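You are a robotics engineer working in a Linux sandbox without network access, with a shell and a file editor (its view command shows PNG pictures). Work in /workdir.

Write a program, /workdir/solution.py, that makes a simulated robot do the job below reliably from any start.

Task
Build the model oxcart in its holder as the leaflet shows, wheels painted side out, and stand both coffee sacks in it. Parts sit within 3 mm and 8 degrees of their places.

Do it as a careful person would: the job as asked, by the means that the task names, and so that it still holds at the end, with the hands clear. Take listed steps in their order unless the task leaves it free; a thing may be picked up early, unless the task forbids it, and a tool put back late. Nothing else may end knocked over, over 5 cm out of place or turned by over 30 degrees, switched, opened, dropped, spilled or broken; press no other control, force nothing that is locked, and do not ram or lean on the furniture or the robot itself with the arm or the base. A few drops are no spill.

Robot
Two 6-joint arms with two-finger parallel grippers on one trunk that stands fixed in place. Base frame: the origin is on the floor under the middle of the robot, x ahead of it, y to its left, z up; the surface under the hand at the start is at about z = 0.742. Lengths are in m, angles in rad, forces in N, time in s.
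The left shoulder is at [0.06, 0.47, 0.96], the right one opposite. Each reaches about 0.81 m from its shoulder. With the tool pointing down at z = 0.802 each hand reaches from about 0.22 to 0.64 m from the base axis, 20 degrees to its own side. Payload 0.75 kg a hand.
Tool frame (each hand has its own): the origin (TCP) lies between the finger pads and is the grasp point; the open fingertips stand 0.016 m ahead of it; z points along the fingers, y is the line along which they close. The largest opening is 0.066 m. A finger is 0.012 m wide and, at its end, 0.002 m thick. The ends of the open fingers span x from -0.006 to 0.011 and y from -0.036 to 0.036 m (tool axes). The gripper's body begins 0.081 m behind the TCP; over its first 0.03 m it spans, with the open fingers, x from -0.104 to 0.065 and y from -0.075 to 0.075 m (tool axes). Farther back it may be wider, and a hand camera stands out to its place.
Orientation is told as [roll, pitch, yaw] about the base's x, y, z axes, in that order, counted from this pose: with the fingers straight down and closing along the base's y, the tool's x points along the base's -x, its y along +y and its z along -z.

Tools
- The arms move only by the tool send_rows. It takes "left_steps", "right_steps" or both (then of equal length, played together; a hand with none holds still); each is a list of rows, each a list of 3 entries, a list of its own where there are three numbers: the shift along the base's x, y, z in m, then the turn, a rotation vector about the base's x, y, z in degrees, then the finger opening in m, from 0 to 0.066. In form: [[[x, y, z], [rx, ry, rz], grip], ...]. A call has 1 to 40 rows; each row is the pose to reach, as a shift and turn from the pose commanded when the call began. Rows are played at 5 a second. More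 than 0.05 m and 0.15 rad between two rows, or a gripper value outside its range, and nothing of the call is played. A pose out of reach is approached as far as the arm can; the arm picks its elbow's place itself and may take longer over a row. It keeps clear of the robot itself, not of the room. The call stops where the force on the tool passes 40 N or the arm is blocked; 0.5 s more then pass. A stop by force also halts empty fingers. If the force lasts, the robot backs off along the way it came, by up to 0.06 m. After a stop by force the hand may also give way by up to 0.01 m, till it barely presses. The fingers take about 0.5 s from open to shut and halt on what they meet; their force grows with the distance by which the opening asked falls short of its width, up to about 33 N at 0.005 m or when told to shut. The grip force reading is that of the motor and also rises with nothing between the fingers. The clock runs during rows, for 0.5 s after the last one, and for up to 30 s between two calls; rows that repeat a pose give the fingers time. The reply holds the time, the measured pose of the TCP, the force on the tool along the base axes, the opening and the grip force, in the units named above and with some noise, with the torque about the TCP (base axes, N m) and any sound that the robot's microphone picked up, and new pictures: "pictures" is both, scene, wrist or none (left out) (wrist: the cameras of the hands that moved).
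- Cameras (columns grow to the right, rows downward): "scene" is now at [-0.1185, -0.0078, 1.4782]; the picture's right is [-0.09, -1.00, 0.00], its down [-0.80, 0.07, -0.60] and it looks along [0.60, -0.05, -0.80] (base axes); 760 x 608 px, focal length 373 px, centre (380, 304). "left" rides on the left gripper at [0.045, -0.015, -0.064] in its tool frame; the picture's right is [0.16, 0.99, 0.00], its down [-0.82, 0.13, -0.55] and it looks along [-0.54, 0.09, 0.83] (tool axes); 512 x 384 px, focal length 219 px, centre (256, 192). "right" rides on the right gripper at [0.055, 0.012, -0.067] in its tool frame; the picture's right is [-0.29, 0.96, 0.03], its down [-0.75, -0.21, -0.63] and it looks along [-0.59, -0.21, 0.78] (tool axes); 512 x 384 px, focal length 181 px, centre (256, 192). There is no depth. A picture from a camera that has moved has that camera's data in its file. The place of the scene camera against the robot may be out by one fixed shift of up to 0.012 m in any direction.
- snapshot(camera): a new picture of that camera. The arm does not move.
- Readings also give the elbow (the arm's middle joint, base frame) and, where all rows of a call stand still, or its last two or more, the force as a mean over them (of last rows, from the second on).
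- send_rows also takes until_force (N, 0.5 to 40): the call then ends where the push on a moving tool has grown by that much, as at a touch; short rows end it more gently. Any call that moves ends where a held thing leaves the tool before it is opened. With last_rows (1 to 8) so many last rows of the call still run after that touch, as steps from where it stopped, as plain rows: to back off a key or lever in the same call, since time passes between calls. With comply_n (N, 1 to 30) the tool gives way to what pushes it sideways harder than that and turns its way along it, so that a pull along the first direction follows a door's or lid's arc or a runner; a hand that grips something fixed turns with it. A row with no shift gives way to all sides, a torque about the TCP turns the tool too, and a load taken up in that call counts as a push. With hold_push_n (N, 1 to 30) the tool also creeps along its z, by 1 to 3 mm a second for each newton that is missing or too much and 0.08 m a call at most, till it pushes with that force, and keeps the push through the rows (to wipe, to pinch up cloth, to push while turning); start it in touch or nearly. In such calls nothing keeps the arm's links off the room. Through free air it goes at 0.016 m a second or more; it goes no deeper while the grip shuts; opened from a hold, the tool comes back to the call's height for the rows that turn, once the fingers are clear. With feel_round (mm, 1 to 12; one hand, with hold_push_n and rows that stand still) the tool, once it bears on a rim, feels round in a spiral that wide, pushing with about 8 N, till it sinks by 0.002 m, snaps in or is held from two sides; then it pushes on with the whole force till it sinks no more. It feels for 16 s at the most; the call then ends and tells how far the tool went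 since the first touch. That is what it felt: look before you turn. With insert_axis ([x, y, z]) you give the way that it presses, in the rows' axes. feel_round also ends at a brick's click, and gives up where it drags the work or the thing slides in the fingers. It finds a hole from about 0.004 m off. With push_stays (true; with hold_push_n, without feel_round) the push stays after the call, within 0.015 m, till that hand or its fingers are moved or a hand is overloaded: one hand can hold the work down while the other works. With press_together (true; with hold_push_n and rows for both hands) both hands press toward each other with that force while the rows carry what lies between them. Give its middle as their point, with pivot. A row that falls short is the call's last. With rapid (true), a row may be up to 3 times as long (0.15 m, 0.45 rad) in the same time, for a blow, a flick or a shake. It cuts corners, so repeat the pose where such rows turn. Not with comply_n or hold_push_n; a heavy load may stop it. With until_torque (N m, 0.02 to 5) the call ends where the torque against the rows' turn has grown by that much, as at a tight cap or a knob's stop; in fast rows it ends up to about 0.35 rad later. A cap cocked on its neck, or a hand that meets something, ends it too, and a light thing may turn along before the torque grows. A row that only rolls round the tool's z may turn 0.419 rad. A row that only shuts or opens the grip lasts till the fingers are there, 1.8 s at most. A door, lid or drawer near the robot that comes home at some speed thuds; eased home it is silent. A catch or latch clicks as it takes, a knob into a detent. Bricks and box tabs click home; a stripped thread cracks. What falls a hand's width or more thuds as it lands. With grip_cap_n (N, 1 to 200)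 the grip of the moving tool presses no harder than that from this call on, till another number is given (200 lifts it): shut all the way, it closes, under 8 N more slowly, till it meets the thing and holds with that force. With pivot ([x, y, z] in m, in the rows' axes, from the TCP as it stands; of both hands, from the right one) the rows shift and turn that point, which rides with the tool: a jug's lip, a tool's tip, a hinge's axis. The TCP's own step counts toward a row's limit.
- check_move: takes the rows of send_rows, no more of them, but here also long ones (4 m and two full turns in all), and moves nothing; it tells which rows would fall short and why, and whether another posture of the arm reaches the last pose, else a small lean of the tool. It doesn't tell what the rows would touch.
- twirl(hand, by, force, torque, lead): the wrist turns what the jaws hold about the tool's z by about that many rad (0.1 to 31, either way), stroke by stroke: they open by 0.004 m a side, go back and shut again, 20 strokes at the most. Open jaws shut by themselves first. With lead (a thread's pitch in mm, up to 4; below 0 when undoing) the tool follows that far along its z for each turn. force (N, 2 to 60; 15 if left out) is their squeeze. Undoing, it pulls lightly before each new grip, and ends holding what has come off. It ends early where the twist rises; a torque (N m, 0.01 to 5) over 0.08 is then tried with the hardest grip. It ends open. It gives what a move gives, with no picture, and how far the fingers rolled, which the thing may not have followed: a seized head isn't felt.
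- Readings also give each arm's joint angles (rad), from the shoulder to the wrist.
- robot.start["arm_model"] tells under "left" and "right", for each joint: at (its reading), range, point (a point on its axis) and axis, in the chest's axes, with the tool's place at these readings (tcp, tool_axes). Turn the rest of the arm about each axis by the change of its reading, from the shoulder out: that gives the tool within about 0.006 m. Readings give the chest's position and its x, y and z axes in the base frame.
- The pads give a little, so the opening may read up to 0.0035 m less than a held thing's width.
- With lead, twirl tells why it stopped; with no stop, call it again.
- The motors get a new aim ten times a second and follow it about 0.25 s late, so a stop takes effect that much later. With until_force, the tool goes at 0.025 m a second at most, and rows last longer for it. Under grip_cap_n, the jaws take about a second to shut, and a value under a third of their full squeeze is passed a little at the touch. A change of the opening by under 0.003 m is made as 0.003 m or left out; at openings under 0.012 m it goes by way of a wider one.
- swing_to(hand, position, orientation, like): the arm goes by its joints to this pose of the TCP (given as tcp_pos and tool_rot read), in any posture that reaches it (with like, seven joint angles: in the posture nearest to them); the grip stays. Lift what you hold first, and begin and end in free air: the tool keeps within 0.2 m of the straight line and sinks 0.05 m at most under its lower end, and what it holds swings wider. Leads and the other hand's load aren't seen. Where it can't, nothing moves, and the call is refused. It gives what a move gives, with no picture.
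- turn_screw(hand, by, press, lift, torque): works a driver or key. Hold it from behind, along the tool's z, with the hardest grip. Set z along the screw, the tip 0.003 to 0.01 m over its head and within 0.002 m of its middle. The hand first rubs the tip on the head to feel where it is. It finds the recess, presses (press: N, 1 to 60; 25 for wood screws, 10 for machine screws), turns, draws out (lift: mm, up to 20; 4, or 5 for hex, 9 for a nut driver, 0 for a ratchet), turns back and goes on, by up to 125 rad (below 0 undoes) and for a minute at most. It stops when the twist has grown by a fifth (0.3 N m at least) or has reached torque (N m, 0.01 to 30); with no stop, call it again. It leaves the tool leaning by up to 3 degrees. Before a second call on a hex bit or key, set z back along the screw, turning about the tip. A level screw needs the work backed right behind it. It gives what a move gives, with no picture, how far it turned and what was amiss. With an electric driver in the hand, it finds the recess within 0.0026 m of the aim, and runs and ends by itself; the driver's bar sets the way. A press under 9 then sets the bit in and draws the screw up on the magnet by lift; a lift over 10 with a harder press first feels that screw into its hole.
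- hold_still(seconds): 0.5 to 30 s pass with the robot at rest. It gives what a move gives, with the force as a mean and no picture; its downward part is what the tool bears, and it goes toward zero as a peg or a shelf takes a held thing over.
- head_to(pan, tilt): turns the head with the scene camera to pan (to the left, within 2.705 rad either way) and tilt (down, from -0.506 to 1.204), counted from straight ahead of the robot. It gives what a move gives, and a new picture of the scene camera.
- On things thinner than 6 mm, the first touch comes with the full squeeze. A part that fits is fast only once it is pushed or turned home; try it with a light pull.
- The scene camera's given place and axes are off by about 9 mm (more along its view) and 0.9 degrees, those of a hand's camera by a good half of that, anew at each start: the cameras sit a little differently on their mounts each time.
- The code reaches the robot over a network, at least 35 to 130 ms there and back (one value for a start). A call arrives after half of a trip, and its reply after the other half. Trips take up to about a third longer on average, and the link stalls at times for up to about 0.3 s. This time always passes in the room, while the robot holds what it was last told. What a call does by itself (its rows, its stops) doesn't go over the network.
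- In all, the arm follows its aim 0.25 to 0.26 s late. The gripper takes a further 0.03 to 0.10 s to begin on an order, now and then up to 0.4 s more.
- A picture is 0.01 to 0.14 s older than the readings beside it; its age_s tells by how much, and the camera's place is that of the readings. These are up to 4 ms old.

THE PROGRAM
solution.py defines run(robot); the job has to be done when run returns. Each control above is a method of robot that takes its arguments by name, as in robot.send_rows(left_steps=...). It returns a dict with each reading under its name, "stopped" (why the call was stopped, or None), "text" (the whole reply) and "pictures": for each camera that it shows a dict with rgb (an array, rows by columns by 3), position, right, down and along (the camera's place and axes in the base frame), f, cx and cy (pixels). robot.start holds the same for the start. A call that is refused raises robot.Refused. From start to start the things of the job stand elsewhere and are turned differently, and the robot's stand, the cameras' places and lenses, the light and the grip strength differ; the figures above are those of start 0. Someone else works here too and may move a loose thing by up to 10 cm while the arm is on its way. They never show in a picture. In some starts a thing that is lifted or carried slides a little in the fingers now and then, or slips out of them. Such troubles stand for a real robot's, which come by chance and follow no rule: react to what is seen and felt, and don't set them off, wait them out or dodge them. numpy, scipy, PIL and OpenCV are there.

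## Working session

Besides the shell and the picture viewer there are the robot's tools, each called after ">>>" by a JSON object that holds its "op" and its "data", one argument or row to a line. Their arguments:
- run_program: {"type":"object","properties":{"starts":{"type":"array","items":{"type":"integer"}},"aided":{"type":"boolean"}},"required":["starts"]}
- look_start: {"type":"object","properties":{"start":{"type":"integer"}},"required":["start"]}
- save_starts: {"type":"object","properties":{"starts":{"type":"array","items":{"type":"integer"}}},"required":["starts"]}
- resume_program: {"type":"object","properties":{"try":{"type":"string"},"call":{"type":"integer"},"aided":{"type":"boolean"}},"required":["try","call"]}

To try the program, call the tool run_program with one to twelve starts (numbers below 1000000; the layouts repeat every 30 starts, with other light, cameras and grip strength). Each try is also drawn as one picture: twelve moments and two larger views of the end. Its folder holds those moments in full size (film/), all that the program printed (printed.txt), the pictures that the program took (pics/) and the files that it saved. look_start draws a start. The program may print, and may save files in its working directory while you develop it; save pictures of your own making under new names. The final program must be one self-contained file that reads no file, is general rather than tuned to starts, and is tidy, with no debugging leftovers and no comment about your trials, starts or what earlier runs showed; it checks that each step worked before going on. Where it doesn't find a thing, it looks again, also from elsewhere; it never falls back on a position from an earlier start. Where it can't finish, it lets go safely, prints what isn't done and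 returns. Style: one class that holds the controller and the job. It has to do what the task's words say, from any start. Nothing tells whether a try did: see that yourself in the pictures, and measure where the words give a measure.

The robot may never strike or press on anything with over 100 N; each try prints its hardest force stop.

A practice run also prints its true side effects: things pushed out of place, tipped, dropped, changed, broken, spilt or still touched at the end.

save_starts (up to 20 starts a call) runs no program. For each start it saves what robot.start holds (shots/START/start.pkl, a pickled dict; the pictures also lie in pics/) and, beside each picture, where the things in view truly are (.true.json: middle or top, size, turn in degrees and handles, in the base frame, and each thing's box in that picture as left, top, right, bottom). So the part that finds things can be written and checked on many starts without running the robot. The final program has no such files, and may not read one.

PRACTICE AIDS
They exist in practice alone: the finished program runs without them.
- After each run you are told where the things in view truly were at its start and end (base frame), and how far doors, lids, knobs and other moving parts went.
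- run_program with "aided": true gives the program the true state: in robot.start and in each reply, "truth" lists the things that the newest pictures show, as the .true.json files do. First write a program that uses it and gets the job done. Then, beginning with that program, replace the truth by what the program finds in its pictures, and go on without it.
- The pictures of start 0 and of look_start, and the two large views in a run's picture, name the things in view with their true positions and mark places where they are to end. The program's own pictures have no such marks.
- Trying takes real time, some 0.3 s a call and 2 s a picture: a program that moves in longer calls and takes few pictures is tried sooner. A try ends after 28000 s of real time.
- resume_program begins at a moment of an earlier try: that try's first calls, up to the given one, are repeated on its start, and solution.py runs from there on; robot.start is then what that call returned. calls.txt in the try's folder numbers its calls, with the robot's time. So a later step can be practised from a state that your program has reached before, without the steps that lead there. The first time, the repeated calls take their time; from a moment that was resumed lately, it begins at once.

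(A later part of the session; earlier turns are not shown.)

```bash
cd /workdir && cat src/45_job* src/50_class*
```

```text
# ---------------------------------------------------------------- the job's data

# Where each hand looks at first: x and y in mm (no y: along the cart), heading from the arm's own and lean
# of the view in degrees, distance in mm, and wrist roll in degrees.
SURVEY = [(-40, None, 0, 30, 300, 0), (-20, None, 35, 50, 200, -40), (10, None, 60, 60, 220, -120),
          (-30, None, 0, 65, 200, -160), (-120, None, -30, 45, 180, -90), (330, 170, 0, 15, 260, -30),
          (330, 400, 0, 20, 260, 0), (380, 330, 70, 50, 280, 0),
          (590, 400, 0, 20, 260, 0), (620, 170, 0, 15, 260, 30),
          (90, None, -50, 35, 200, 60), (20, None, -45, 65, 220, 130), (0, None, 0, 20, 170, 20)]


# How each thing can lie: its turn, and the angle about the vertical after which it looks the same.
UPRIGHT, ON_SIDE, UPSIDE_DOWN = np.eye(3), rx(QUARTER), rx(np.pi)
LIES = {"block": [(UPRIGHT, 360)], "rack": [(UPRIGHT, 360)], "wheel": [(UPRIGHT, 1), (UPSIDE_DOWN, 1)],
        "collar": [(UPRIGHT, 1), (ON_SIDE, 180)], "pin": [(ON_SIDE, 360)], "post": [(ON_SIDE, 360)],
        "side board": [(ON_SIDE, 360)], "end board": [(ON_SIDE, 360)], "sack": [(UPRIGHT, 1), (ON_SIDE, 360)],
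        "yoke": [(UPRIGHT, 180), (ON_SIDE, 360), (UPSIDE_DOWN, 180)]}
# Into how many equal poses each part can be turned about its own z.
SYMMETRY = {"wheel": 24, "collar": 24, "pin": 24, "sack": 24, "post": 1, "side board": 2, "end board": 2, "yoke": 2}
X, Y, Z = np.eye(3)


def fan(point, closing, toward, widest, width, room=99, cost=0.0):
    """Grips round a point, tilted from one direction; room is how far the fingertips may pass the point."""
    grips = []
    for angle, sign in itertools.product(np.arange(-widest, widest + 1, 11) * DEG, (1, -1)):
        z = turn(closing * angle) @ toward
        axes = np.c_[np.cross(sign * closing, z), sign * closing, z]
        bite = min(4.5, (room - 4.85 * abs(np.sin(angle))) / max(np.cos(angle), 0.1))
        grips.append((point, pose(axes, -axes @ [3.5 * MM, 0, (16.8 - bite) * MM]), width, cost + 0.3 * angle ** 2))
    return grips


def board_grips(half):
    return [*(fan((u * half, 0, 47 - 11 * u * u), Y, -Z, 88, 4.8, cost=abs(u)) for u in (-0.55, 0, 0.55)),
            *(fan((k * (half - 9), 0, 16), Y, -k * X, 44, 4.8, cost=1) for k in (1, -1)),
            *(fan((0, k * 2.4, 28.1), Z, -k * Y, 33, 56.3, 4.6, 2) for k in (1, -1))]


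GRIPS = {kind: [np.array(column) for column in zip(*sum(fans, []))] for kind, fans in {
    "wheel": [fan((0, 0, 15), Y, -Z, 55, 25.8, 6.2), fan((44, 0, 3.85), Z, -X, 66, 7.7, cost=2)],
    "collar": [fan((0, 0, 5), Y, -Z, 55, 21.8, 4.3), fan((0, 0, 4.1), Y, -X, 44, 21.8, cost=2)],
    "pin": [fan((0, 0, 6), X, -Y, 55, 11.4, 5), fan((0, 0, 8), X, -Z, 22, 11.4), fan((0, 0, -2.9), Z, -Y, 55, 33.8, 5, 4),
            *(fan((0, 0, 6), ry(k * skew * DEG) @ X, -Y, 55, width, 5, skew / 8)
              for skew, width in ((15, 14), (30, 15.5), (45, 16.5), (60, 18)) for k in (1, -1))],
    "post": [fan((0, 0, z), closing, -Z, widest, 15.8, cost=cost)
             for z, widest, cost in ((42, 88, 0), (14, 110, 0.5)) for closing in (X, Y)],
    "side board": board_grips(55.2), "end board": board_grips(33.2),
    "yoke": [*(fan((x, 0, 14), Y, -Z, 66, 15.4, cost=abs(x) / 60) for x in (-57, -27, 27, 57)),
             *(fan((x, 0, 15), rz(k * skew * DEG) @ Y, -Z, 55, width, cost=skew / 6)
               for x in (-30, 30) for skew, width in ((20, 20), (45, 32)) for k in (1, -1)),
             *(fan((x, 0, 14), Y, Z, 44, 15.4, cost=2) for x in (-35, 35)),
             *(fan((x, 0, 15.2), Z, k * Y, 44, 12.5, 6.5, 2) for x in (-35, 35) for k in (1, -1))],
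    "sack": [fan((0, 0, 65), Y, -Z, 55, 20), fan((0, 0, 35), Y, -Z, 110, 43.2, cost=1)],
}.items()}


def goal(kind, place, rotation, depth, way=Z, tip=0.0, drops=(0,), guides=(), leeway=2.5):
    """Where a part belongs on the cart, from which way and over what depth it goes in.

    tip is the z of its leading end, drops are heights from which it may slide home by itself, guides are
    the numbers of the earlier goals whose parts it enters, and leeway is how far off it may be let go.
    """
    return Record(kind=kind, place=np.array(place, float), rotation=rotation, depth=depth, way=way, tip=tip * Z,
                  drops=drops, guides=guides, leeway=leeway)


REGRIPS = 3
SLIDES = (0, 12, 24, 34, 42)
LEAFLET = [
    *(goal("wheel", (0, k * SHOULDER_Y, AXLE_Z), rx(-k * QUARTER), 50.5, k * Y) for k in (1, -1)),
    *(goal("collar", (0, k * 77, AXLE_Z), rx(-k * QUARTER), 27.1, k * Y) for k in (1, -1)),
    *(goal("pin", (0, k * AXLE_HOLE, -19.9), UPRIGHT, 19.8, tip=-19.8) for k in (1, -1)),
    *(goal("post", (*SOCKETS[k], 0), rz(k * QUARTER), 11.8, tip=-11.8) for k in (2, 1, 3, 0)),
    *(goal("side board", (0, k * 38.05, 0), UPRIGHT, 55.6, drops=SLIDES, guides=g) for k, g in ((1, (6, 8)), (-1, (7, 9)))),
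    *(goal("end board", (k * 60.1, 0, 0), rz(QUARTER), 55.6, drops=SLIDES, guides=g) for k, g in ((1, (6, 7)), (-1, (8, 9)))),
    goal("yoke", (POLE_HOLE, 0, -20.9), rz(QUARTER), 6.9, leeway=1.0),
    goal("pin", (POLE_HOLE, 0, -5.3), UPRIGHT, 19.8, tip=-19.8, guides=(14,)),
    *(goal("sack", (k * 26, 0, 0), UPRIGHT, 58, drops=(0, 8), leeway=1.4) for k in (1, -1)),
]

# ---------------------------------------------------------------- the controller and the job

SCALE, CART = 0, slice(1, 5)
MOUNT = {"scene": slice(5, 11), "left": slice(11, 17), "right": slice(17, 23)}
OFFSETS = {"left": slice(23, 29), "right": slice(29, 35)}
STRAY = np.array([1.2, 1.0, 1.0, 3.0, 3.0, 3.0]) * 1e-3
# How far a body may be from where it is thought to be, in mm and degrees; in the tool's axes if it is held.
FIXED, SEATED, LYING = (0.01,) * 6, (0.8, 0.8, 0.3, 1.2, 1.2, 3), (3, 3, 1, 0.7, 0.7, 5)
JUST_TAKEN, HELD, LET_GO = (2, 1, 2, 3, 6, 3), (0.8, 0.5, 0.8, 1.5, 3, 1.5), (1.5, 1.5, 2, 3, 3, 4)
# The share of a body's outline that must be found for it to count as seen.
SHOWS = 0.45


class Trouble(Exception):
    """A step went wrong; it may be tried again."""


class OxcartBuilder:
    def __init__(self, robot):
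        self.robot = robot
        self.rng = np.random.default_rng(1)
        self.arms = {side: Record(side=side, grip=WIDE, held=None, width=0.0, stray=np.zeros(6), way=np.zeros(6, int),
                                  bias=np.zeros((2, 6))) for side in SIDES}
        self.tuning = np.zeros(35)
        self.tuning[SCALE] = 1
        self.table = 0.742
        self.bodies, self.latest = [], {}
        self.add_body("base plate", np.eye(4), 1)
        self.note(robot.start)
        for arm in self.arms.values():
            arm.aim = arm.read + lead(arm.read).mean(axis=0)
            arm.mount = inverse(links(arm.side, arm.read)[2]) @ self.stated_eye(robot.start["pictures"][arm.side])

    # ------------------------------------------------------------ what is where

    def note(self, reply):
        for side, arm in self.arms.items():
            if side + "_finger_gap" in reply:
                coarse = np.delete(reply[side + "_joint angles"], 2) * READING_SIGNS[side]
                fine = joints_for(side, pose(links(side, coarse)[2][:3, :3], reply[side + "_tcp_pos"]))
                arm.read = fine if np.abs(fine - coarse).max() < 0.004 else coarse
                arm.gap = reply[side + "_finger_gap"]
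        return reply

    @property
    def mm(self):
        """One millimetre of the models, in metres."""
        return self.tuning[SCALE] * MM

    def joints(self, arm):
        return arm.read + self.tuning[OFFSETS[arm.side]] + arm.stray

    def tool(self, arm):
        return links(arm.side, self.joints(arm))[2]

    def where(self, body):
        return self.tool(body.holder) @ body.pose if body.holder else body.pose

    def solid(self, body, frame=None):
        return body.shape, scaled(self.where(body) if frame is None else frame, body.size or self.tuning[SCALE])

    def robot_solids(self, side):
        return arm_solids(side, self.joints(self.arms[side]), self.arms[side].gap)

    def scenery(self, *without):
        return [self.solid(body) for body in self.bodies
                if body.known and not body.holder and not any(body is other for other in without)]

    def obstacles(self, arm):
        return [self.solid(body) for body in self.bodies
                if body.known and body.holder is not arm] + self.robot_solids(OTHER[arm.side])

    def carried(self, stand):
        return [body for body in self.bodies if body.stocked is stand]

    def middle(self, body):
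        return apply(self.solid(body)[1], body.shape.middle)

    def room(self, movers, obstacles, far=20.0):
        """The least gap in mm from the movers to the obstacles and the table."""
        lowest = min(apply(matrix, shape.corners)[:, 2].min() for shape, matrix in movers)
        return clearance(movers, obstacles, min(far, (lowest - self.table) / MM))

    def arm_room(self, arm, joints, obstacles, far=20.0):
        movers = arm_solids(arm.side, joints, arm.gap)[:4]
        if arm.held:
            movers.append(self.solid(arm.held, links(arm.side, joints)[2] @ arm.held.pose))
        return self.room(movers, obstacles, far)

    def add_body(self, kind, frame=None, size=None):
        body = Record(kind=kind, shape=SHAPES[kind], pose=frame, holder=None, known=frame is not None,
                      home=None, entered=None, stocked=None, signs=0, size=size, origin=None, setbacks=0)
        self.bodies.append(body)
        return body

    # ------------------------------------------------------------ moving

    def play(self, arm, aims):
        """Sends joint aims as rows."""
        steps = [arm.aim]
        for joints in aims:
            twist = twist_between(links(arm.side, steps[-1])[2], links(arm.side, joints)[2])
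            steps += list(np.linspace(steps[-1], joints, 2 + int(max(norm(twist[:3]) / 0.045, norm(twist[3:]) / 0.14)))[1:])
        for first in range(1, len(steps), 40):
            part, start = steps[first:first + 40], links(arm.side, arm.aim)[2]
            twists = [twist_between(start, links(arm.side, joints)[2]) for joints in part]
            rows = [[twist[:3].tolist(), (twist[3:] / DEG).tolist(), float(arm.grip)] for twist in twists]
            reply = self.note(self.robot.send_rows(**{arm.side + "_steps": rows}))
            arm.aim = part[-1]
            if reply["stopped"] or np.abs(arm.aim - arm.read).max() > 0.12:
                self.reset_aim(arm)
                raise Trouble(reply["stopped"] or "the arm is held back")

    def follow(self, arm, path, pace=0.03, free=True):
        """Moves along true joint angles, leading each joint by what its friction holds back.

        pace is the tool's way per row. In free air the lag that is left corrects the next move.
        """
        path = np.array([self.joints(arm), *path])
        path = np.vstack([path[:1]] + [np.linspace(a, b, 2 + int(np.abs(b - a).max() / 0.1))[1:]
                                       for a, b in zip(path, path[1:])])
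        tools = [links(arm.side, joints)[2] for joints in path]
        twists = np.array([twist_between(a, b) for a, b in zip(tools, tools[1:])])
        effort = np.r_[0, np.cumsum(np.max([norm(twists[:, :3]) / pace, norm(twists[:, 3:]) / 0.115,
                                            np.abs(np.diff(path, axis=0)).max(axis=1) / 0.16], axis=0) + 1e-6)]
        count = int(effort[-1] + 1.5 * np.sqrt(min(effort[-1], 5))) + 1
        speed = np.minimum(np.minimum(np.arange(count) + 1, count - np.arange(count)), 4)
        wanted = np.array([np.interp(np.cumsum(speed) / speed.sum() * effort[-1], effort, joint) for joint in path.T]).T
        aims, reached, moved = [arm.aim], arm.read.copy(), np.zeros(6, bool)
        for joints in wanted - (path[0] - arm.read):
            moving = np.abs(joints - reached) > np.where(moved & ((joints > reached) == arm.way), 0, 6e-4)
            arm.way = np.where(moving, joints > reached, arm.way)
            aims.append(np.where(moving, joints + np.choose(arm.way, lead(joints) + arm.bias), aims[-1]))
            reached, moved = np.where(moving, joints, reached), moved | moving
        self.play(arm, aims[1:] + aims[-1:])
        if free:
            miss = (reached - arm.read) * moved
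            arm.bias = np.clip(arm.bias + miss * np.where(arm.way == [[0], [1]], 0.35, 0.15), -0.012, 0.012)

    def glide(self, arm, *tools, pace=0.012, free=True):
        """Moves the tool in straight lines."""
        frames = [self.tool(arm)]
        for tool in tools:
            start = frames[-1]
            twist = twist_between(start, tool)
            frames += [nudged(start, twist * u) for u in np.linspace(0, 1, 2 + int(norm(twist[:3]) / 0.01))[1:]]
        path = joints_for(arm.side, np.array(frames), strict=False)
        if norm((links(arm.side, path[-1])[2] - frames[-1])[:3, 3]) > 0.01 or np.abs(np.diff(path, axis=0)).max() > 1:
            raise Trouble("out of reach")
        self.follow(arm, path[1:], pace, free)

    def reach(self, arm, tool, tolerance=1.2):
        """Glides to a pose, and again until the readings are within so many mm of it."""
        for attempt in range(7):
            self.glide(arm, tool, pace=0.008)
            if norm((self.tool(arm) - tool) @ [*FINGER_TIPS, 1]) < tolerance * (1 + attempt / 6) * MM:
                break

    def route(self, arm, goal):
        """Joint angles along a way to the goal that is clear of everything known, grown from both ends."""
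        start, obstacles = self.joints(arm), self.obstacles(arm)
        ends = [(joints, self.arm_room(arm, joints, obstacles)) for joints in (start, goal)]
        lever = np.array([650, 650, 450, 200, 220, 110])

        def is_clear(a, b, care=1.0):
            for joints in self.rng.permutation(np.linspace(a, b, 3 + int(norm((b - a) * lever) / 18))):
                margin = min([18 * care] + [min(0.6 * care * room, room - 1) + 0.08 * care * norm((joints - end) * lever)
                                            for end, room in ends])
                if self.arm_room(arm, joints, obstacles, margin + 1) < margin:
                    return False
            return True

        if is_clear(start, goal):
            return [goal]
        trees = [[start]], [[goal]]
        for attempt in range(600):
            grown, other, care = trees[attempt % 2], trees[1 - attempt % 2], 1 - attempt / 900
            path = grown[0] if attempt < 6 else grown[int(len(grown) * self.rng.uniform() ** 2)]
            tool = links(arm.side, path[-1])[2]
            way = 0.045 * (1 + attempt // 2) * UP if attempt < 6 else 0.025 * (self.rng.normal(size=3) + UP - tool[:3, 2])
            joints = joints_for(arm.side, shift(way) @ tool)
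            if not np.abs(joints - path[-1]).max() < 1.2 or attempt > 12 and self.rng.uniform() < 0.4:
                joints = path[-1] + self.rng.uniform(size=6) * self.rng.uniform() * (self.parking(arm) - path[-1])
            if is_clear(path[-1], joints, care):
                grown.append(path + [joints])
                for far in other[:1] + other[1:][-3:]:
                    if is_clear(joints, far[-1], care):
                        whole = grown[-1] + far[::-1]
                        return (whole[::-1] if attempt % 2 else whole)[1:]
        raise Trouble("no clear way")

    def travel(self, arm, goal):
        route, fading = self.route(arm, goal), np.exp(-norm(goal - self.joints(arm)))
        arm.stray, arm.bias = arm.stray * fading, arm.bias * fading
        self.follow(arm, route)

    def set_grip(self, arm, opening):
        arm.grip = min(opening, WIDE)
        self.play(arm, [arm.aim] * 3)

    def parking(self, arm):
        return np.array([0.0, -0.45, 1.9, 0, 1.4, 0]) + 0.15 * np.sign(SHOULDERS[arm.side][1]) * np.eye(6)[0]

    def park(self, arm):
        if np.abs(self.joints(arm) - self.parking(arm))[:3].max() > 0.1:
            self.travel(arm, self.parking(arm))

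    def make_way(self, arm):
        """Parks the other arm, and this one before it if it bars the way."""
        try:
            self.park(self.arms[OTHER[arm.side]])
        except Trouble:
            self.park(arm)
            self.park(self.arms[OTHER[arm.side]])

    def reset_aim(self, arm):
        """Makes the robot's commanded pose the one that the rows are counted from."""
        arm.aim = arm.read + lead(arm.read).mean(axis=0)
        tool = links(arm.side, arm.aim)[2]
        r = tool[:3, :3] @ ry(np.pi)
        angles = [np.arctan2(r[2, 1], r[2, 2]), -np.arcsin(r[2, 0]), np.arctan2(r[1, 0], r[0, 0])]
        self.note(self.robot.swing_to(hand=arm.side, position=tool[:3, 3].tolist(), orientation=list(map(float, angles)),
                                      like=np.insert(arm.aim * READING_SIGNS[arm.side], 2, 0).tolist()))
```

```bash
cd /workdir && cat src/60_see* 
```

```text
    # ------------------------------------------------------------ seeing

    @staticmethod
    def stated_eye(picture):
        left, _, right = np.linalg.svd(np.array([picture["right"], picture["down"], picture["along"]]).T)
        return pose(left @ right, picture["position"])

    def eye(self, view, tuning, stray):
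        """The camera's pose when it took the view."""
        if view.camera == "scene":
            return view.stated @ nudged(np.eye(4), tuning[MOUNT["scene"]] + stray)
        tool = links(view.camera, view.read[view.camera] + tuning[OFFSETS[view.camera]] + stray)[2]
        return tool @ self.arms[view.camera].mount @ nudged(np.eye(4), tuning[MOUNT[view.camera]])

    def snap(self, camera):
        picture = self.note(self.robot.snapshot(camera=camera))["pictures"][camera]
        view = Record(camera=camera, rgb=np.ascontiguousarray(picture["rgb"], np.uint8), f=float(picture["f"]),
                      centre=np.array([picture["cx"], picture["cy"]], np.float32) - 0.5, stated=self.stated_eye(picture),
                      cache={}, stray={"scene": np.zeros(6), **{side: arm.stray for side, arm in self.arms.items()}},
                      read={side: arm.read for side, arm in self.arms.items()},
                      gap={side: arm.gap for side, arm in self.arms.items()})
        self.register(view)
        self.latest[camera] = view
        return view

    def register(self, view):
        """Notes in the view where its camera and the robot's parts were."""
        view.eye, view.robot = self.eye(view, self.tuning, view.stray[view.camera]), []
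        for side in SIDES:
            solids = arm_solids(side, view.read[side] + self.tuning[OFFSETS[side]] + view.stray[side], view.gap[side])
            view.robot += solids[:2] if side == view.camera else solids

    def sight(self, view, body, margin=0.3):
        """A body in a view, with what may stand in front of it."""
        others = [(*self.solid(other), 0 if other.kind in ("wheel", *SEATS) else margin)
                  for other in self.bodies if other.known and other is not body]
        others += [(*solid, 0.8) for solid in view.robot]
        solids = [self.solid(body)] + others
        rays = np.array([apply(solid[1], solid[0].middle) for solid in solids]) - view.eye[:3, 3]
        radii = np.array([1.1 * MM * solid[0].radius for solid in solids]) + 0.005
        cones = np.where(radii < norm(rays), np.arcsin(np.minimum(radii / norm(rays), 1)), np.pi)
        ahead = ((np.arccos(np.clip(unit(rays) @ unit(rays[0]), -1, 1)) < cones + cones[0])
                 & (norm(rays) - radii < norm(rays[0]) + radii[0]))
        return Record(view=view, body=body, shape=body.shape,
                      screens=[(shape, np.linalg.inv(matrix) @ view.eye, swell)
                               for shape, matrix, swell in itertools.compress(others, ahead[1:])])

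    def showing(self, view, body):
        """How much of the body's outline is in sight, less where it all runs one way."""
        edges = visible_edges(view, body.shape, inverse(view.eye) @ self.solid(body)[1], self.sight(view, body).screens)
        return 2 * np.sqrt(abs(np.linalg.det(edges.normal.T @ edges.normal)))

    def fit(self, views, doubts, rounds=3):
        """Lays bodies on the views without changing anything yet; doubts pairs each with its spread."""
        bodies = [body for body, _ in doubts]
        sights = [self.sight(view, body) for view in views for body in bodies]
        postures = {id(view.stray[side]): view.stray[side] for view in views
                    for side in [view.camera] + [body.holder.side for body in bodies if body.holder]}

        def unpack(values):
            twists = values.reshape(-1, 6)
            return ({key: stray + twist for (key, stray), twist in zip(postures.items(), twists)},
                    [self.displaced(body, twist) for body, twist in zip(bodies, twists[len(postures):])])

        def place_all(values):
            (strays, frames), placed = unpack(values), []
            for view in views:
                back = inverse(self.eye(view, self.tuning, strays[id(view.stray[view.camera])]))
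                for body, frame in zip(bodies, frames):
                    if body.holder:
                        side = body.holder.side
                        joints = view.read[side] + self.tuning[OFFSETS[side]] + strays[id(view.stray[side])]
                        frame = links(side, joints)[2] @ frame
                    placed.append(back @ scaled(frame, self.tuning[SCALE]))
            return np.array(placed)

        spread = np.concatenate([STRAY] * len(postures) + [np.multiply(doubt, [MM] * 3 + [DEG] * 3) for _, doubt in doubts])
        values = fit_models(sights, place_all, np.zeros(len(spread)), np.diag(spread ** 2), rounds)[0]
        strays, frames = unpack(values)
        for sight, matrix in zip(sights, place_all(values)):
            sight.placed = matrix
        results = []
        for body, frame in zip(bodies, frames):
            own = [sight for sight in sights if sight.body is body and sight.count >= 6]
            weights = np.sqrt([sight.count for sight in own])
            weights /= weights.sum() + 1e-6
            results.append(Record(frame=frame, strays=list(zip(postures.values(), strays.values())), own=own,
                                  sights=sights,  # DEV
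                                  score=weights @ [sight.score for sight in own], count=sum(sight.count for sight in own),
                                  backing=weights @ [sight.edges.backing.mean() for sight in own]))
        return results

    def look(self, body, views, doubt, guides=()):
        """Corrects the poses of the body, its guides and the arms from the views; tells whether it shows there."""
        doubts = [(body, doubt)] + [(guide, SEATED) for guide in guides]
        results = self.fit(views, doubts + [(self.cart, FIXED)])[:-1]
        poor = [result.score < 0.8 for result in results]
        if any(poor):
            wider = [(other, np.multiply(spread, 3 if bad else 1)) for (other, spread), bad in zip(doubts, poor)]
            wider = self.fit(views, wider + [(self.cart, FIXED)], 4)[:-1]
            if sum(new.backing - old.backing for new, old in zip(wider, results)) > 0.05:
                results = wider
        self.seen = results[0]  # DEV
        if body.kind == "post" and results[0].score > 0.3 and self.turn_post(body, results[0]):
            raise Trouble("the post's grooves lie otherwise")
        if results[0].score < SHOWS:
            return False
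        for stray, value in results[0].strays:
            stray[:] = value
        for (other, _), result in zip(doubts, results):
            if result.score >= SHOWS:
                other.pose = result.frame
        for view in views:
            self.register(view)
        return True

    def displaced(self, body, twist):
        """The body's pose shifted, and turned about its core."""
        core = shift(body.shape.core * self.mm)
        return nudged(body.pose @ core, twist) @ inverse(core)

    def viewpoint(self, arm, target, heading, lean, distance, roll=None, avoid=(), margin=20, subjects=()):
        """Joint angles from which the hand's camera sees the target and the subjects, about from the wished direction."""
        lens = apply(arm.mount, self.tuning[MOUNT[arm.side]][:3])
        grid = np.array(list(itertools.product(np.arange(-6, 6) * 25 * DEG, np.arange(-3, 4) * 12 * DEG)))
        gazes = np.array([aim(heading + a, np.clip(lean + b, 0, 80 * DEG)) for a, b in grid])
        rolls = np.array([rz(k * np.pi / 6) @ ry(0.28) for k in range(12)])
        ranges = distance * np.array([1, 1.25, 1.6, 2.2])
        tools = np.zeros((len(gazes), len(rolls), len(ranges), 4, 4))
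        tools[..., :3, :3] = (gazes[:, None] @ rolls)[:, :, None]
        eyes = target - gazes[:, None, None, :, 2] * ranges[:, None] + 0 * tools[..., :3, 3]
        tools[..., :3, 3] = eyes - tools[..., :3, :3] @ lens
        joints = joints_for(arm.side, tools)
        cost = (0.3 * strain(joints) + 8 * (1 - gazes[:, :, 2] @ aim(heading, lean)[:, 2])[:, None, None]
                + 3 * np.log(ranges / distance))
        cost += np.nan_to_num(0.15 * np.abs(joints - self.joints(arm)).max(axis=-1) if roll is None
                              else 0.5 * np.abs(joints[..., 5] - roll))
        obstacles = self.obstacles(arm) + list(avoid)
        screens = self.scenery(self.cart, *subjects) + (list(avoid) or self.robot_solids(OTHER[arm.side]))
        for shape, matrix in screens:
            back = np.linalg.inv(matrix)
            if distance_to(shape, apply(back, [target]))[0] > 0:
                hidden = cast(shape, apply(back, target), apply(back, eyes[:, 0].reshape(-1, 3))) < 1
                cost += 5 * hidden.reshape(-1, 1, len(ranges))
        view, found = Record(**vars(self.latest[arm.side])), []
        view.gap = {side: other.gap for side, other in self.arms.items()}
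        for index in np.argsort(cost, axis=None)[:400]:
            choice = joints.reshape(-1, 6)[index]
            if np.isfinite(choice).all() and self.arm_room(arm, choice, obstacles, margin + 1) >= margin:
                view.read = {side: choice - self.tuning[OFFSETS[side]] if other is arm else other.read
                             for side, other in self.arms.items()}
                self.register(view)
                found.append((cost.flat[index] - sum(np.log(10 + self.showing(view, body)) for body in subjects), choice))
                if len(found) >= (50 if subjects else 1):
                    break
        if not found:
            raise Trouble("nowhere to look from")
        return min(found, key=lambda entry: entry[0])[1]

    def peer(self, arm, point, turned, lean, distance, **wishes):
        """Brings a hand's camera to look at a point, turned from the arm's own heading by so many degrees."""
        heading = bearing(point - SHOULDERS[arm.side]) + turned * np.sign(SHOULDERS[arm.side][1]) * DEG
        if not arm.held and arm.grip < WIDE and self.arm_room(arm, self.joints(arm), self.obstacles(arm), 31) > 30:
            self.set_grip(arm, WIDE)
        self.travel(arm, self.viewpoint(arm, point, heading, lean * DEG, distance, **wishes))

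    def views_of(self, point, distance, subjects=()):
        """Pictures of a point from several sides, by each arm that gets near it."""
        views = []
        for side, arm in self.arms.items():
            for wish in ((-50, 50), (0, 20), (50, 50)) if norm(point - SHOULDERS[side]) < 0.85 else ():
                with contextlib.suppress(Trouble):
                    self.make_way(arm)
                    self.peer(arm, point, *self.rng.normal(wish, 7), distance, margin=35, subjects=subjects)
                    views.append(self.snap(side))
        return views or [self.snap("scene")]

    def tour(self, scatter=0.0):
        """Yields views of the cart and of the whole table, taken from above anything that may stand there."""
        unknown = (make_shape([(box((150, 950), 700, (0, 105)), "plain")], spacing=50), scaled(shift(self.table * UP)))
        for arm in self.arms.values():
            self.make_way(arm)
            side = np.sign(SHOULDERS[arm.side][1])
            for x, y, turned, lean, distance, roll in SURVEY:
                point = apply(self.cart.pose, [x * MM, 0, -0.03]) if y is None else np.array([x * MM, side * y * MM, self.table])
                with contextlib.suppress(Trouble):
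                    self.peer(arm, self.rng.normal(point, [0.04 * scatter, 0.04 * scatter, 0]),
                              *self.rng.normal((turned, lean), (20 * scatter, 8 * scatter)), distance * MM,
                              roll=side * roll * DEG, avoid=[unknown], margin=30)
                    yield self.snap(arm.side)
            self.park(arm)

    # ------------------------------------------------------------ calibrating

    @staticmethod
    def cart_frame(tuning):
        return pose(rz(tuning[CART][3]), tuning[CART][:3])

    def adopt(self, tuning):
        self.tuning = tuning
        self.cart.pose = self.cart_frame(tuning)
        self.table = self.cart.pose[2, 3] - BED_HEIGHT * self.mm

    def fit_mount(self, arm, views):
        """Finds where the camera sits on the hand from the fingers in its pictures, and returns the doubt."""
        sights = [Record(view=view, shape=SHAPES["finger tip"], screens=(), matrix=matrix)
                  for view in views for _, matrix in fingers_at(np.eye(4), view.gap[arm.side])]

        def place_all(values):
            return np.array([inverse(arm.mount @ nudged(np.eye(4), values)) @ sight.matrix for sight in sights])

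        results = []
        for place in itertools.product((-7, 0, 7), (-7, 0, 7), (-12, 0, 12)):
            found = fit_models(sights, place_all, np.r_[place, 0, 0, 0] * MM, np.diag([3, 3, 5, 6, 6, 6]) ** 2 * 1e-6, 4)
            results.append((np.mean([darkness(sight) for sight in sights]), found))
        self.tuning[MOUNT[arm.side]], doubt = max(results, key=lambda result: result[0])[1]
        return doubt + np.diag([0.3, 0.3, 0.3, 2, 2, 2]) ** 2 * 1e-6

    def learn_from(self, view, doubt):
        """Corrects the tuning from the cart in one view, and returns the doubt that is left."""
        self.register(view)
        sight = self.sight(view, self.cart, 4)

        def place_all(values):
            return (inverse(self.eye(view, values, values[35:])) @ scaled(self.cart_frame(values), values[SCALE]))[None]

        joint = np.diag(np.r_[np.zeros(35), STRAY ** 2])
        joint[:35, :35] = doubt
        values, joint = fit_models([sight], place_all, np.r_[self.tuning, np.zeros(6)], joint, 4)
        view.score = sight.score
        if sight.count < 60 or sight.score < 0.6:
            return doubt
        self.adopt(values[:35])
        return joint[:35, :35]

    def find_leaflet(self, view, yaws):
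        """Finds the place and size of the leaflet, which stands in the arms' way."""
        def place_all(values):
            return (inverse(view.eye) @ scaled(pose(rz(values[2]), [*values[:2], self.table]), values[3]))[None]

        self.register(view)
        leaflet, results = self.add_body("leaflet"), []
        for frame in self.search(self.chart([view]), leaflet.shape, yaws):
            leaflet.pose = frame
            sight, values = self.sight(view, leaflet), np.r_[frame[:2, 3], bearing(frame[:, 0]), 1]
            for doubt in (1, 0.4):
                values, _ = fit_models([sight], place_all, values, np.diag([0.015, 0.015, 0.04, 0.04]) ** 2 * doubt ** 2)
            results.append((sight.score * sight.count, values))
        x, y, yaw, leaflet.size = max(results, key=lambda result: result[0])[1]
        leaflet.pose, leaflet.known = pose(rz(yaw), [x, y, self.table]), True
        return leaflet

    def calibrate(self):
        """Finds the cart, and with it the model's size and the errors of the joints and cameras."""
        scene = self.snap("scene")
        chart, yaws = self.chart([scene]), [rz(angle * DEG) for angle in range(-40, 41, 4)]
        self.cart = self.add_body("cart", self.search(chart, SHAPES["cart"], yaws)[0])
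        self.tuning[CART] = np.r_[self.cart.pose[:3, 3], bearing(self.cart.pose[:, 0])]
        first = np.diag(np.r_[50, 20, 20, 8, 50, 6, 6, 12, 12, 12, 12, [0] * 12, [20, 6, 6, 40, 15, 40] * 2] * 1e-3) ** 2
        fingers = {side: [] for side in SIDES}
        for side, arm in self.arms.items():
            for opening in (0.025, WIDE):
                self.set_grip(arm, opening)
                fingers[side].append(self.snap(side))
            first[MOUNT[side], MOUNT[side]] = self.fit_mount(arm, fingers[side])
        doubt, views = self.learn_from(scene, first), [scene]
        leaflet, first_eye = self.find_leaflet(scene, yaws), scene.eye
        for view in self.tour():
            views.append(view)
            doubt = self.learn_from(view, doubt)
        doubt = first / 4
        for side, arm in self.arms.items():
            fingers[side][-1].rgb = np.uint8(np.mean([view.rgb for view in views if view.camera == side], axis=0))
            doubt[MOUNT[side], MOUNT[side]] = self.fit_mount(arm, fingers[side]) / 4
        for view in sorted(views, key=lambda view: -view.score):
            doubt = self.learn_from(view, doubt)
        leaflet.pose = self.eye(scene, self.tuning, 0) @ inverse(first_eye) @ leaflet.pose
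        for view in views:
            self.register(view)
        return views
```

```bash
cd /workdir && cat src/65_find* src/80_work* src/90_run*
```

```text
    # ------------------------------------------------------------ finding things

    def chart(self, views, centre=(0, 0, 0), radius=2.0, ceiling=0.03):
        """The spots close below a ceiling on which things may lie, and how sharply each view shows them."""
        cells = np.array(list(itertools.product(range(48, 280), range(-215, 215))))
        cells = cells[norm(cells * 0.003 - centre[:2]) < radius]
        spots = np.c_[cells * 0.003, np.full(len(cells), self.table)]
        scenery = self.scenery()
        if scenery:
            fall = free_way(scenery, spots + ceiling * UP, spots)
            kept = (fall > 0) & (fall * ceiling < 0.031)
            cells, spots = cells[kept], (spots + np.outer(1 - fall, ceiling * UP))[kept]
        sharp = np.zeros((len(views), len(spots)), np.float32)
        for view, row in zip(views, sharp):
            seen = apply(inverse(view.eye), spots + 0.007 * UP)
            shown = np.flatnonzero((seen[:, 2] > 0.05) & in_frame(view, project(view, seen), 8))
            shown = shown[free_way(scenery + view.robot, view.eye[:3, 3], spots[shown] + 0.007 * UP) == 1]
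            row[shown] = view.f * MM / norm(seen[shown])
        return Record(views=views, cells=cells, spots=spots, sharp=sharp)

    def resting(self, shape, rotation, spot):
        """The pose of a shape that lies with its core over a spot."""
        offset = -rotation @ shape.core
        offset[2] = -(shape.corners @ rotation[2]).min()
        return pose(rotation, spot + offset * self.mm)

    def is_vacant(self, shape, frame):
        inner = scaled(frame, self.tuning[SCALE]) @ shift(shape.core) * [0.7, 0.7, 0.7, 1] @ shift(-shape.core)
        return clearance([(shape, inner)], self.scenery(), 0) > -1

    def search(self, chart, shape, rotations, count=8):
        """The poses on the chart at which the shape matches the views best."""
        stride = 1 if shape.radius < 25 else 2
        keep = (chart.cells % stride == 0).all(axis=1)
        spots, weight = chart.spots[keep], np.minimum(chart.sharp[:, keep], 1)
        weight *= (-chart.sharp[:, keep]).argsort(axis=0).argsort(axis=0) < 6
        if shape.solids[0][1] in ("red", "yellow"):
            height = apply(self.resting(shape, rotations[0], np.zeros(3)), shape.core * self.mm)
            tint = np.zeros(len(spots))
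            for view, row in zip(chart.views, weight):
                pixels = (project(view, apply(inverse(view.eye), spots[row > 0] + height)) / 2).astype(int)
                paints = paint_map(view, 2, PAINTS.index(shape.solids[0][1]))
                tint[row > 0] += row[row > 0] * paints[tuple(np.clip(pixels[:, ::-1], 0, np.array(paints.shape) - 1).T)]
            weight *= tint > 38 * weight.sum(axis=0)
        spots, weight = spots[weight.any(axis=0)], weight[:, weight.any(axis=0)]
        ratings = np.zeros((len(rotations), len(spots)))
        tiles = spots[:, :2] // (0.1 if len(chart.views) > 1 else 0.2) @ [1, 100]
        for tile in np.unique(tiles):
            index = np.flatnonzero(tiles == tile)
            middle = spots[index].mean(axis=0)
            for rotation, rating in zip(rotations, ratings):
                matrix = scaled(self.resting(shape, rotation, middle), self.tuning[SCALE])
                sums = np.zeros((2, len(index)))
                for view, row in zip(chart.views, weight[:, index]):
                    if row.any():
                        step = int(np.clip(round(2.2 * stride * view.f * MM / norm(view.eye[:3, 3] - middle)), 1, 5))
                        offsets = (spots[index[row > 0]] - middle) @ view.eye[:3, :3]
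                        sums[:, row > 0] += row[row > 0] * slide_over(view, shape, inverse(view.eye) @ matrix, offsets, step)
                rating[index] = sums[0] / (sums[1] + 0.3)
        found = []
        while len(found) < count and ratings.size and ratings.max() > 0.03:
            which, spot = np.unravel_index(ratings.argmax(), ratings.shape)
            frame = self.resting(shape, rotations[which], spots[spot])
            vacant = self.is_vacant(shape, frame)
            if vacant:
                found.append(frame)
                self.rated = getattr(self, 'rated', []) + [ratings.max()]  # DEV
            ratings[:, norm(spots - spots[spot]) < (np.clip(0.6 * shape.radius, 12, 30) if vacant else 7) * MM] = 0
        return found

    def best_views(self, views, body):
        return sorted(views, key=lambda view: self.showing(view, body))[-8:]

    def examine(self, body, views, doubt):
        """The best fit of a body near its pose to the views that show it best."""
        views, first, results = self.best_views(views, body), body.pose, []
        for angle in np.arange(0, 22.5, 5.6) if body.shape is SHAPES["wheel"] else [0]:
            body.pose = first @ pose(rz(angle * DEG))
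            results += self.fit(views, [(body, doubt)])
        body.pose = first
        return max(results, key=lambda result: result.backing)

    def turn_post(self, post, result):
        """Turns the post's pose by quarter turns till its grooves lie where all views so far show them."""
        post.signs = post.signs + sum(groove_signs(sight) for sight in result.own)
        striped = (post.signs[0] - 0.15 * post.signs[1]) / (post.signs[1] + 0.3)
        quarters = np.argmax(striped + np.roll(striped, -1))
        post.pose, post.signs = post.pose @ pose(rz(quarters * QUARTER)), np.roll(post.signs, -quarters, axis=1)
        return quarters

    def locate(self, bodies, chart, views, lies):
        """Looks for bodies of one kind on the chart."""
        body = bodies[0]
        shape = ROUGH.get(body.kind, body.shape)
        if body.kind in SEATS:
            shape = make_shape(shape.solids + [(points + part.seat, paint) for part in self.carried(body)
                                               for points, paint in ROUGH.get(part.kind, part.shape).solids])
        rotations = [rz(angle * DEG) @ rotation for rotation, period in lies
                     for angle in np.arange(0, period, min(22.5, 500 / shape.radius))]
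        results = []
        self.rated = []  # DEV
        for frame in self.search(chart, shape, rotations, 3 + 2 * len(bodies)):
            trial = Record(**{**vars(body), "pose": frame, "shape": shape if body.kind in SEATS else body.shape})
            results.append(self.examine(trial, views, (3, 3, 1, 0.3, 0.3, 250 / shape.radius)))
        self.tried = results  # DEV
        for result in sorted(results, key=lambda result: 1.5 / np.sqrt(result.count + 1) - result.backing):
            missing = [body for body in bodies if not body.known]
            if missing and result.score > 0.55 + 1.5 / np.sqrt(result.count + 1) and self.is_vacant(body.shape, result.frame):
                missing[0].pose, missing[0].known = result.frame, True

    def find_stock(self, stand, views):
        """Finds the parts that a stand holds."""
        parts = self.carried(stand) if stand.known else []
        for part in parts:
            part.pose, part.known, part.signs = stand.pose @ shift(np.array(part.seat) * self.mm), True, 0
        for part in parts:
            for _ in range(2):
                result = self.examine(part, views, (1, 1, 0.5, 1, 1, 3))
                part.pose = result.frame
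                if part.kind != "post" or not self.turn_post(part, result):
                    break
            part.score = result.score  # DEV
            if result.score < 0.3:
                part.stocked, part.known = None, False

    def seek(self, body):
        """Looks for a body: where it was, round about, then all over the table."""
        sought = body.stocked or body
        for other in [sought] + self.carried(sought):
            other.known = False
        for far in (False, True)[sought.pose is None:]:
            centre, radius = (np.zeros(3), 2.0) if far else (self.middle(sought), 0.16)
            views = list(self.tour(1.0)) if far else self.views_of(centre, 0.2, [sought])
            if not far and sought.kind not in SEATS and self.examine(sought, views, LET_GO).score > 0.7:
                sought.known = self.look(sought, views, LET_GO)
            for ceiling in (0.03, 0.1):
                if not sought.known:
                    sought.entered, sought.signs = None, 0
                    self.locate([sought], self.chart(views, centre, radius, ceiling), views, LIES[sought.kind])
            if sought.known:
                self.find_stock(sought, views)
                break
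        if not body.known:
            raise Trouble(f"the {body.kind} is lost")

    def take_stock(self, views):
        """Finds the stands with their parts, then the loose parts."""
        for kind, seats in SEATS.items():
            stand = self.add_body(kind)
            for name, seat in seats:
                part = self.add_body(name)
                part.stocked, part.seat = stand, seat
            for some in (views[:1], views):
                if not stand.known:
                    self.locate([stand], self.chart(some), views, LIES[kind])
            self.find_stock(stand, views)
        for group in ({"wheel": 2, "yoke": 1, "sack": 2}, {"collar": 2, "pin": 3}):
            chart = self.chart(views)
            for kind, count in group.items():
                self.locate([self.add_body(kind) for _ in range(count)], chart, views, LIES[kind][:1])
        self.outline_table()

    def outline_table(self):
        """Notes the part of the table that is sure to be there: that between the things on it."""
        feet = np.vstack([apply(matrix, shape.corners) for shape, matrix in self.scenery()])
        self.tabletop = ConvexHull(feet[feet[:, 2] < self.table + 0.01, :2]).equations

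    # ------------------------------------------------------------ the job

    def recover(self, trouble, step):
        """After a step has gone wrong: backs out of it and finds out what the hands still hold, and how."""
        for arm in self.arms.values():
            if arm.held:
                self.set_grip(arm, 0)
                if arm.gap < 0.001:
                    arm.held.known = False
                    self.detach(arm)
        if step:
            arm, ways = step.arm, step.loaded if step.arm.held and hasattr(step, "loaded") else step.empty
            gone = (self.tool(arm) - step.tool)[:3, 3]
            if gone @ unit(ways[0]) < norm(ways[0]) and norm(gone) < 0.1:
                self.withdraw(arm, np.array(ways) - (gone @ unit(ways[0])) * unit(ways[0]))
        for arm in self.arms.values():
            if arm.held:
                arm.width = arm.gap + 0.001
                self.find_in_hand(arm.held, [self.snap(arm.side)])

    def next_step(self, body, target, aside):
        """The next step toward the target, and the body that it handles."""
        try:
            return body, self.plan(body, target, aside)[0]
        except Trouble:
            if body.holder:
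                self.put_away(body)
                raise
            other = self.hindrance(body, target)
            if other and other.kind in SEATS:
                return other, self.plan_drag(other, self.strokes_aside(other))
            if other or not (body.entered or body.stocked):
                return other or body, self.plan_drag(other or body, self.strokes_into_the_open(other or body))
            raise

    def bring(self, body, target, aside=False):
        """Takes the body to its place, or only aside, one checked step at a time; stops at the third trouble."""
        troubles = 0
        for _ in range(16):
            step = None
            try:
                for arm in self.arms.values():
                    if arm.held and arm.held is not body:
                        self.put_away(arm.held)
                if not body.known:
                    self.seek(body)
                handled, step = self.next_step(body, target, aside)
                step.action(handled, step)
                if body.home or aside and step.action == self.lay_down:
                    return True
            except (Trouble, self.robot.Refused) as trouble:
                with contextlib.suppress(Trouble, self.robot.Refused):
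                    self.recover(trouble, step)
                troubles += 1
                if troubles == 3:
                    break
        return False

    def prepare(self):
        for arm in self.arms.values():
            self.park(arm)
            self.reset_aim(arm)
        self.take_stock(self.calibrate())

    def clear_the_site(self):
        """Finds what is still missing, and moves the parts aside that the growing cart would shut in."""
        for body in self.bodies:
            if not body.known:
                with contextlib.suppress(Trouble):
                    self.seek(body)
        for body in self.bodies:
            if body.kind in ("pin", "collar", "yoke", "sack") and body.known and not body.home and self.will_be_shut_in(body):
                target = next(target for target in LEAFLET if target.kind == body.kind)
                if not self.bring(body, target, aside=True):
                    self.bring(body, target, aside=True)

    def review(self, bodies):
        """Looks the fitted bodies over; those that have come out, or stand off and are free, are to be done again."""
        views = self.views_of(apply(self.cart.pose, [-0.04, 0, 0]), 0.22)
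        for body in bodies:
            with contextlib.suppress(Trouble):
                if not self.inspect(body, views) and body.known and body.kind in ("wheel", "collar", "post", "yoke"):
                    print(f"A {body.kind} seems to stand a little off its place.")
                    body.home = body.entered

    def undone(self):
        return [target for target in LEAFLET if not self.part_at(target)]

    def build(self):
        """Does the leaflet's steps in their order."""
        setbacks = []
        while self.undone() and len(setbacks) < 14:
            target = self.undone()[0]
            body = self.choose_part(target)
            if self.bring(body, target):
                if self.undone():
                    continue
                self.review([self.part_at(other) for other in LEAFLET])
            else:
                body.setbacks += 1
                body.known = bool(body.holder)
                if target.guides and body.holder:
                    self.review([self.part_at(LEAFLET[number]) for number in target.guides])
            setbacks.append(target)
            if sum(other is target for other in setbacks) == 5:
                break

    def finish(self):
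        """Lets go of what is held, draws the hands clear and tells what isn't done."""
        for arm in self.arms.values():
            with contextlib.suppress(Trouble, self.robot.Refused):
                if arm.held:
                    self.put_away(arm.held)
        for arm in self.arms.values():
            with contextlib.suppress(Trouble, self.robot.Refused):
                self.make_way(arm)
        print("Not done: " + ", ".join(target.kind for target in self.undone()) if self.undone() else "The oxcart is built.")

    def work(self):
        try:
            self.prepare()
            self.clear_the_site()
            self.build()
        except (Trouble, self.robot.Refused) as trouble:
            print(f"Stopped: {trouble}.")
        finally:
            self.finish()


def run(robot):
    OxcartBuilder(robot).work()
```

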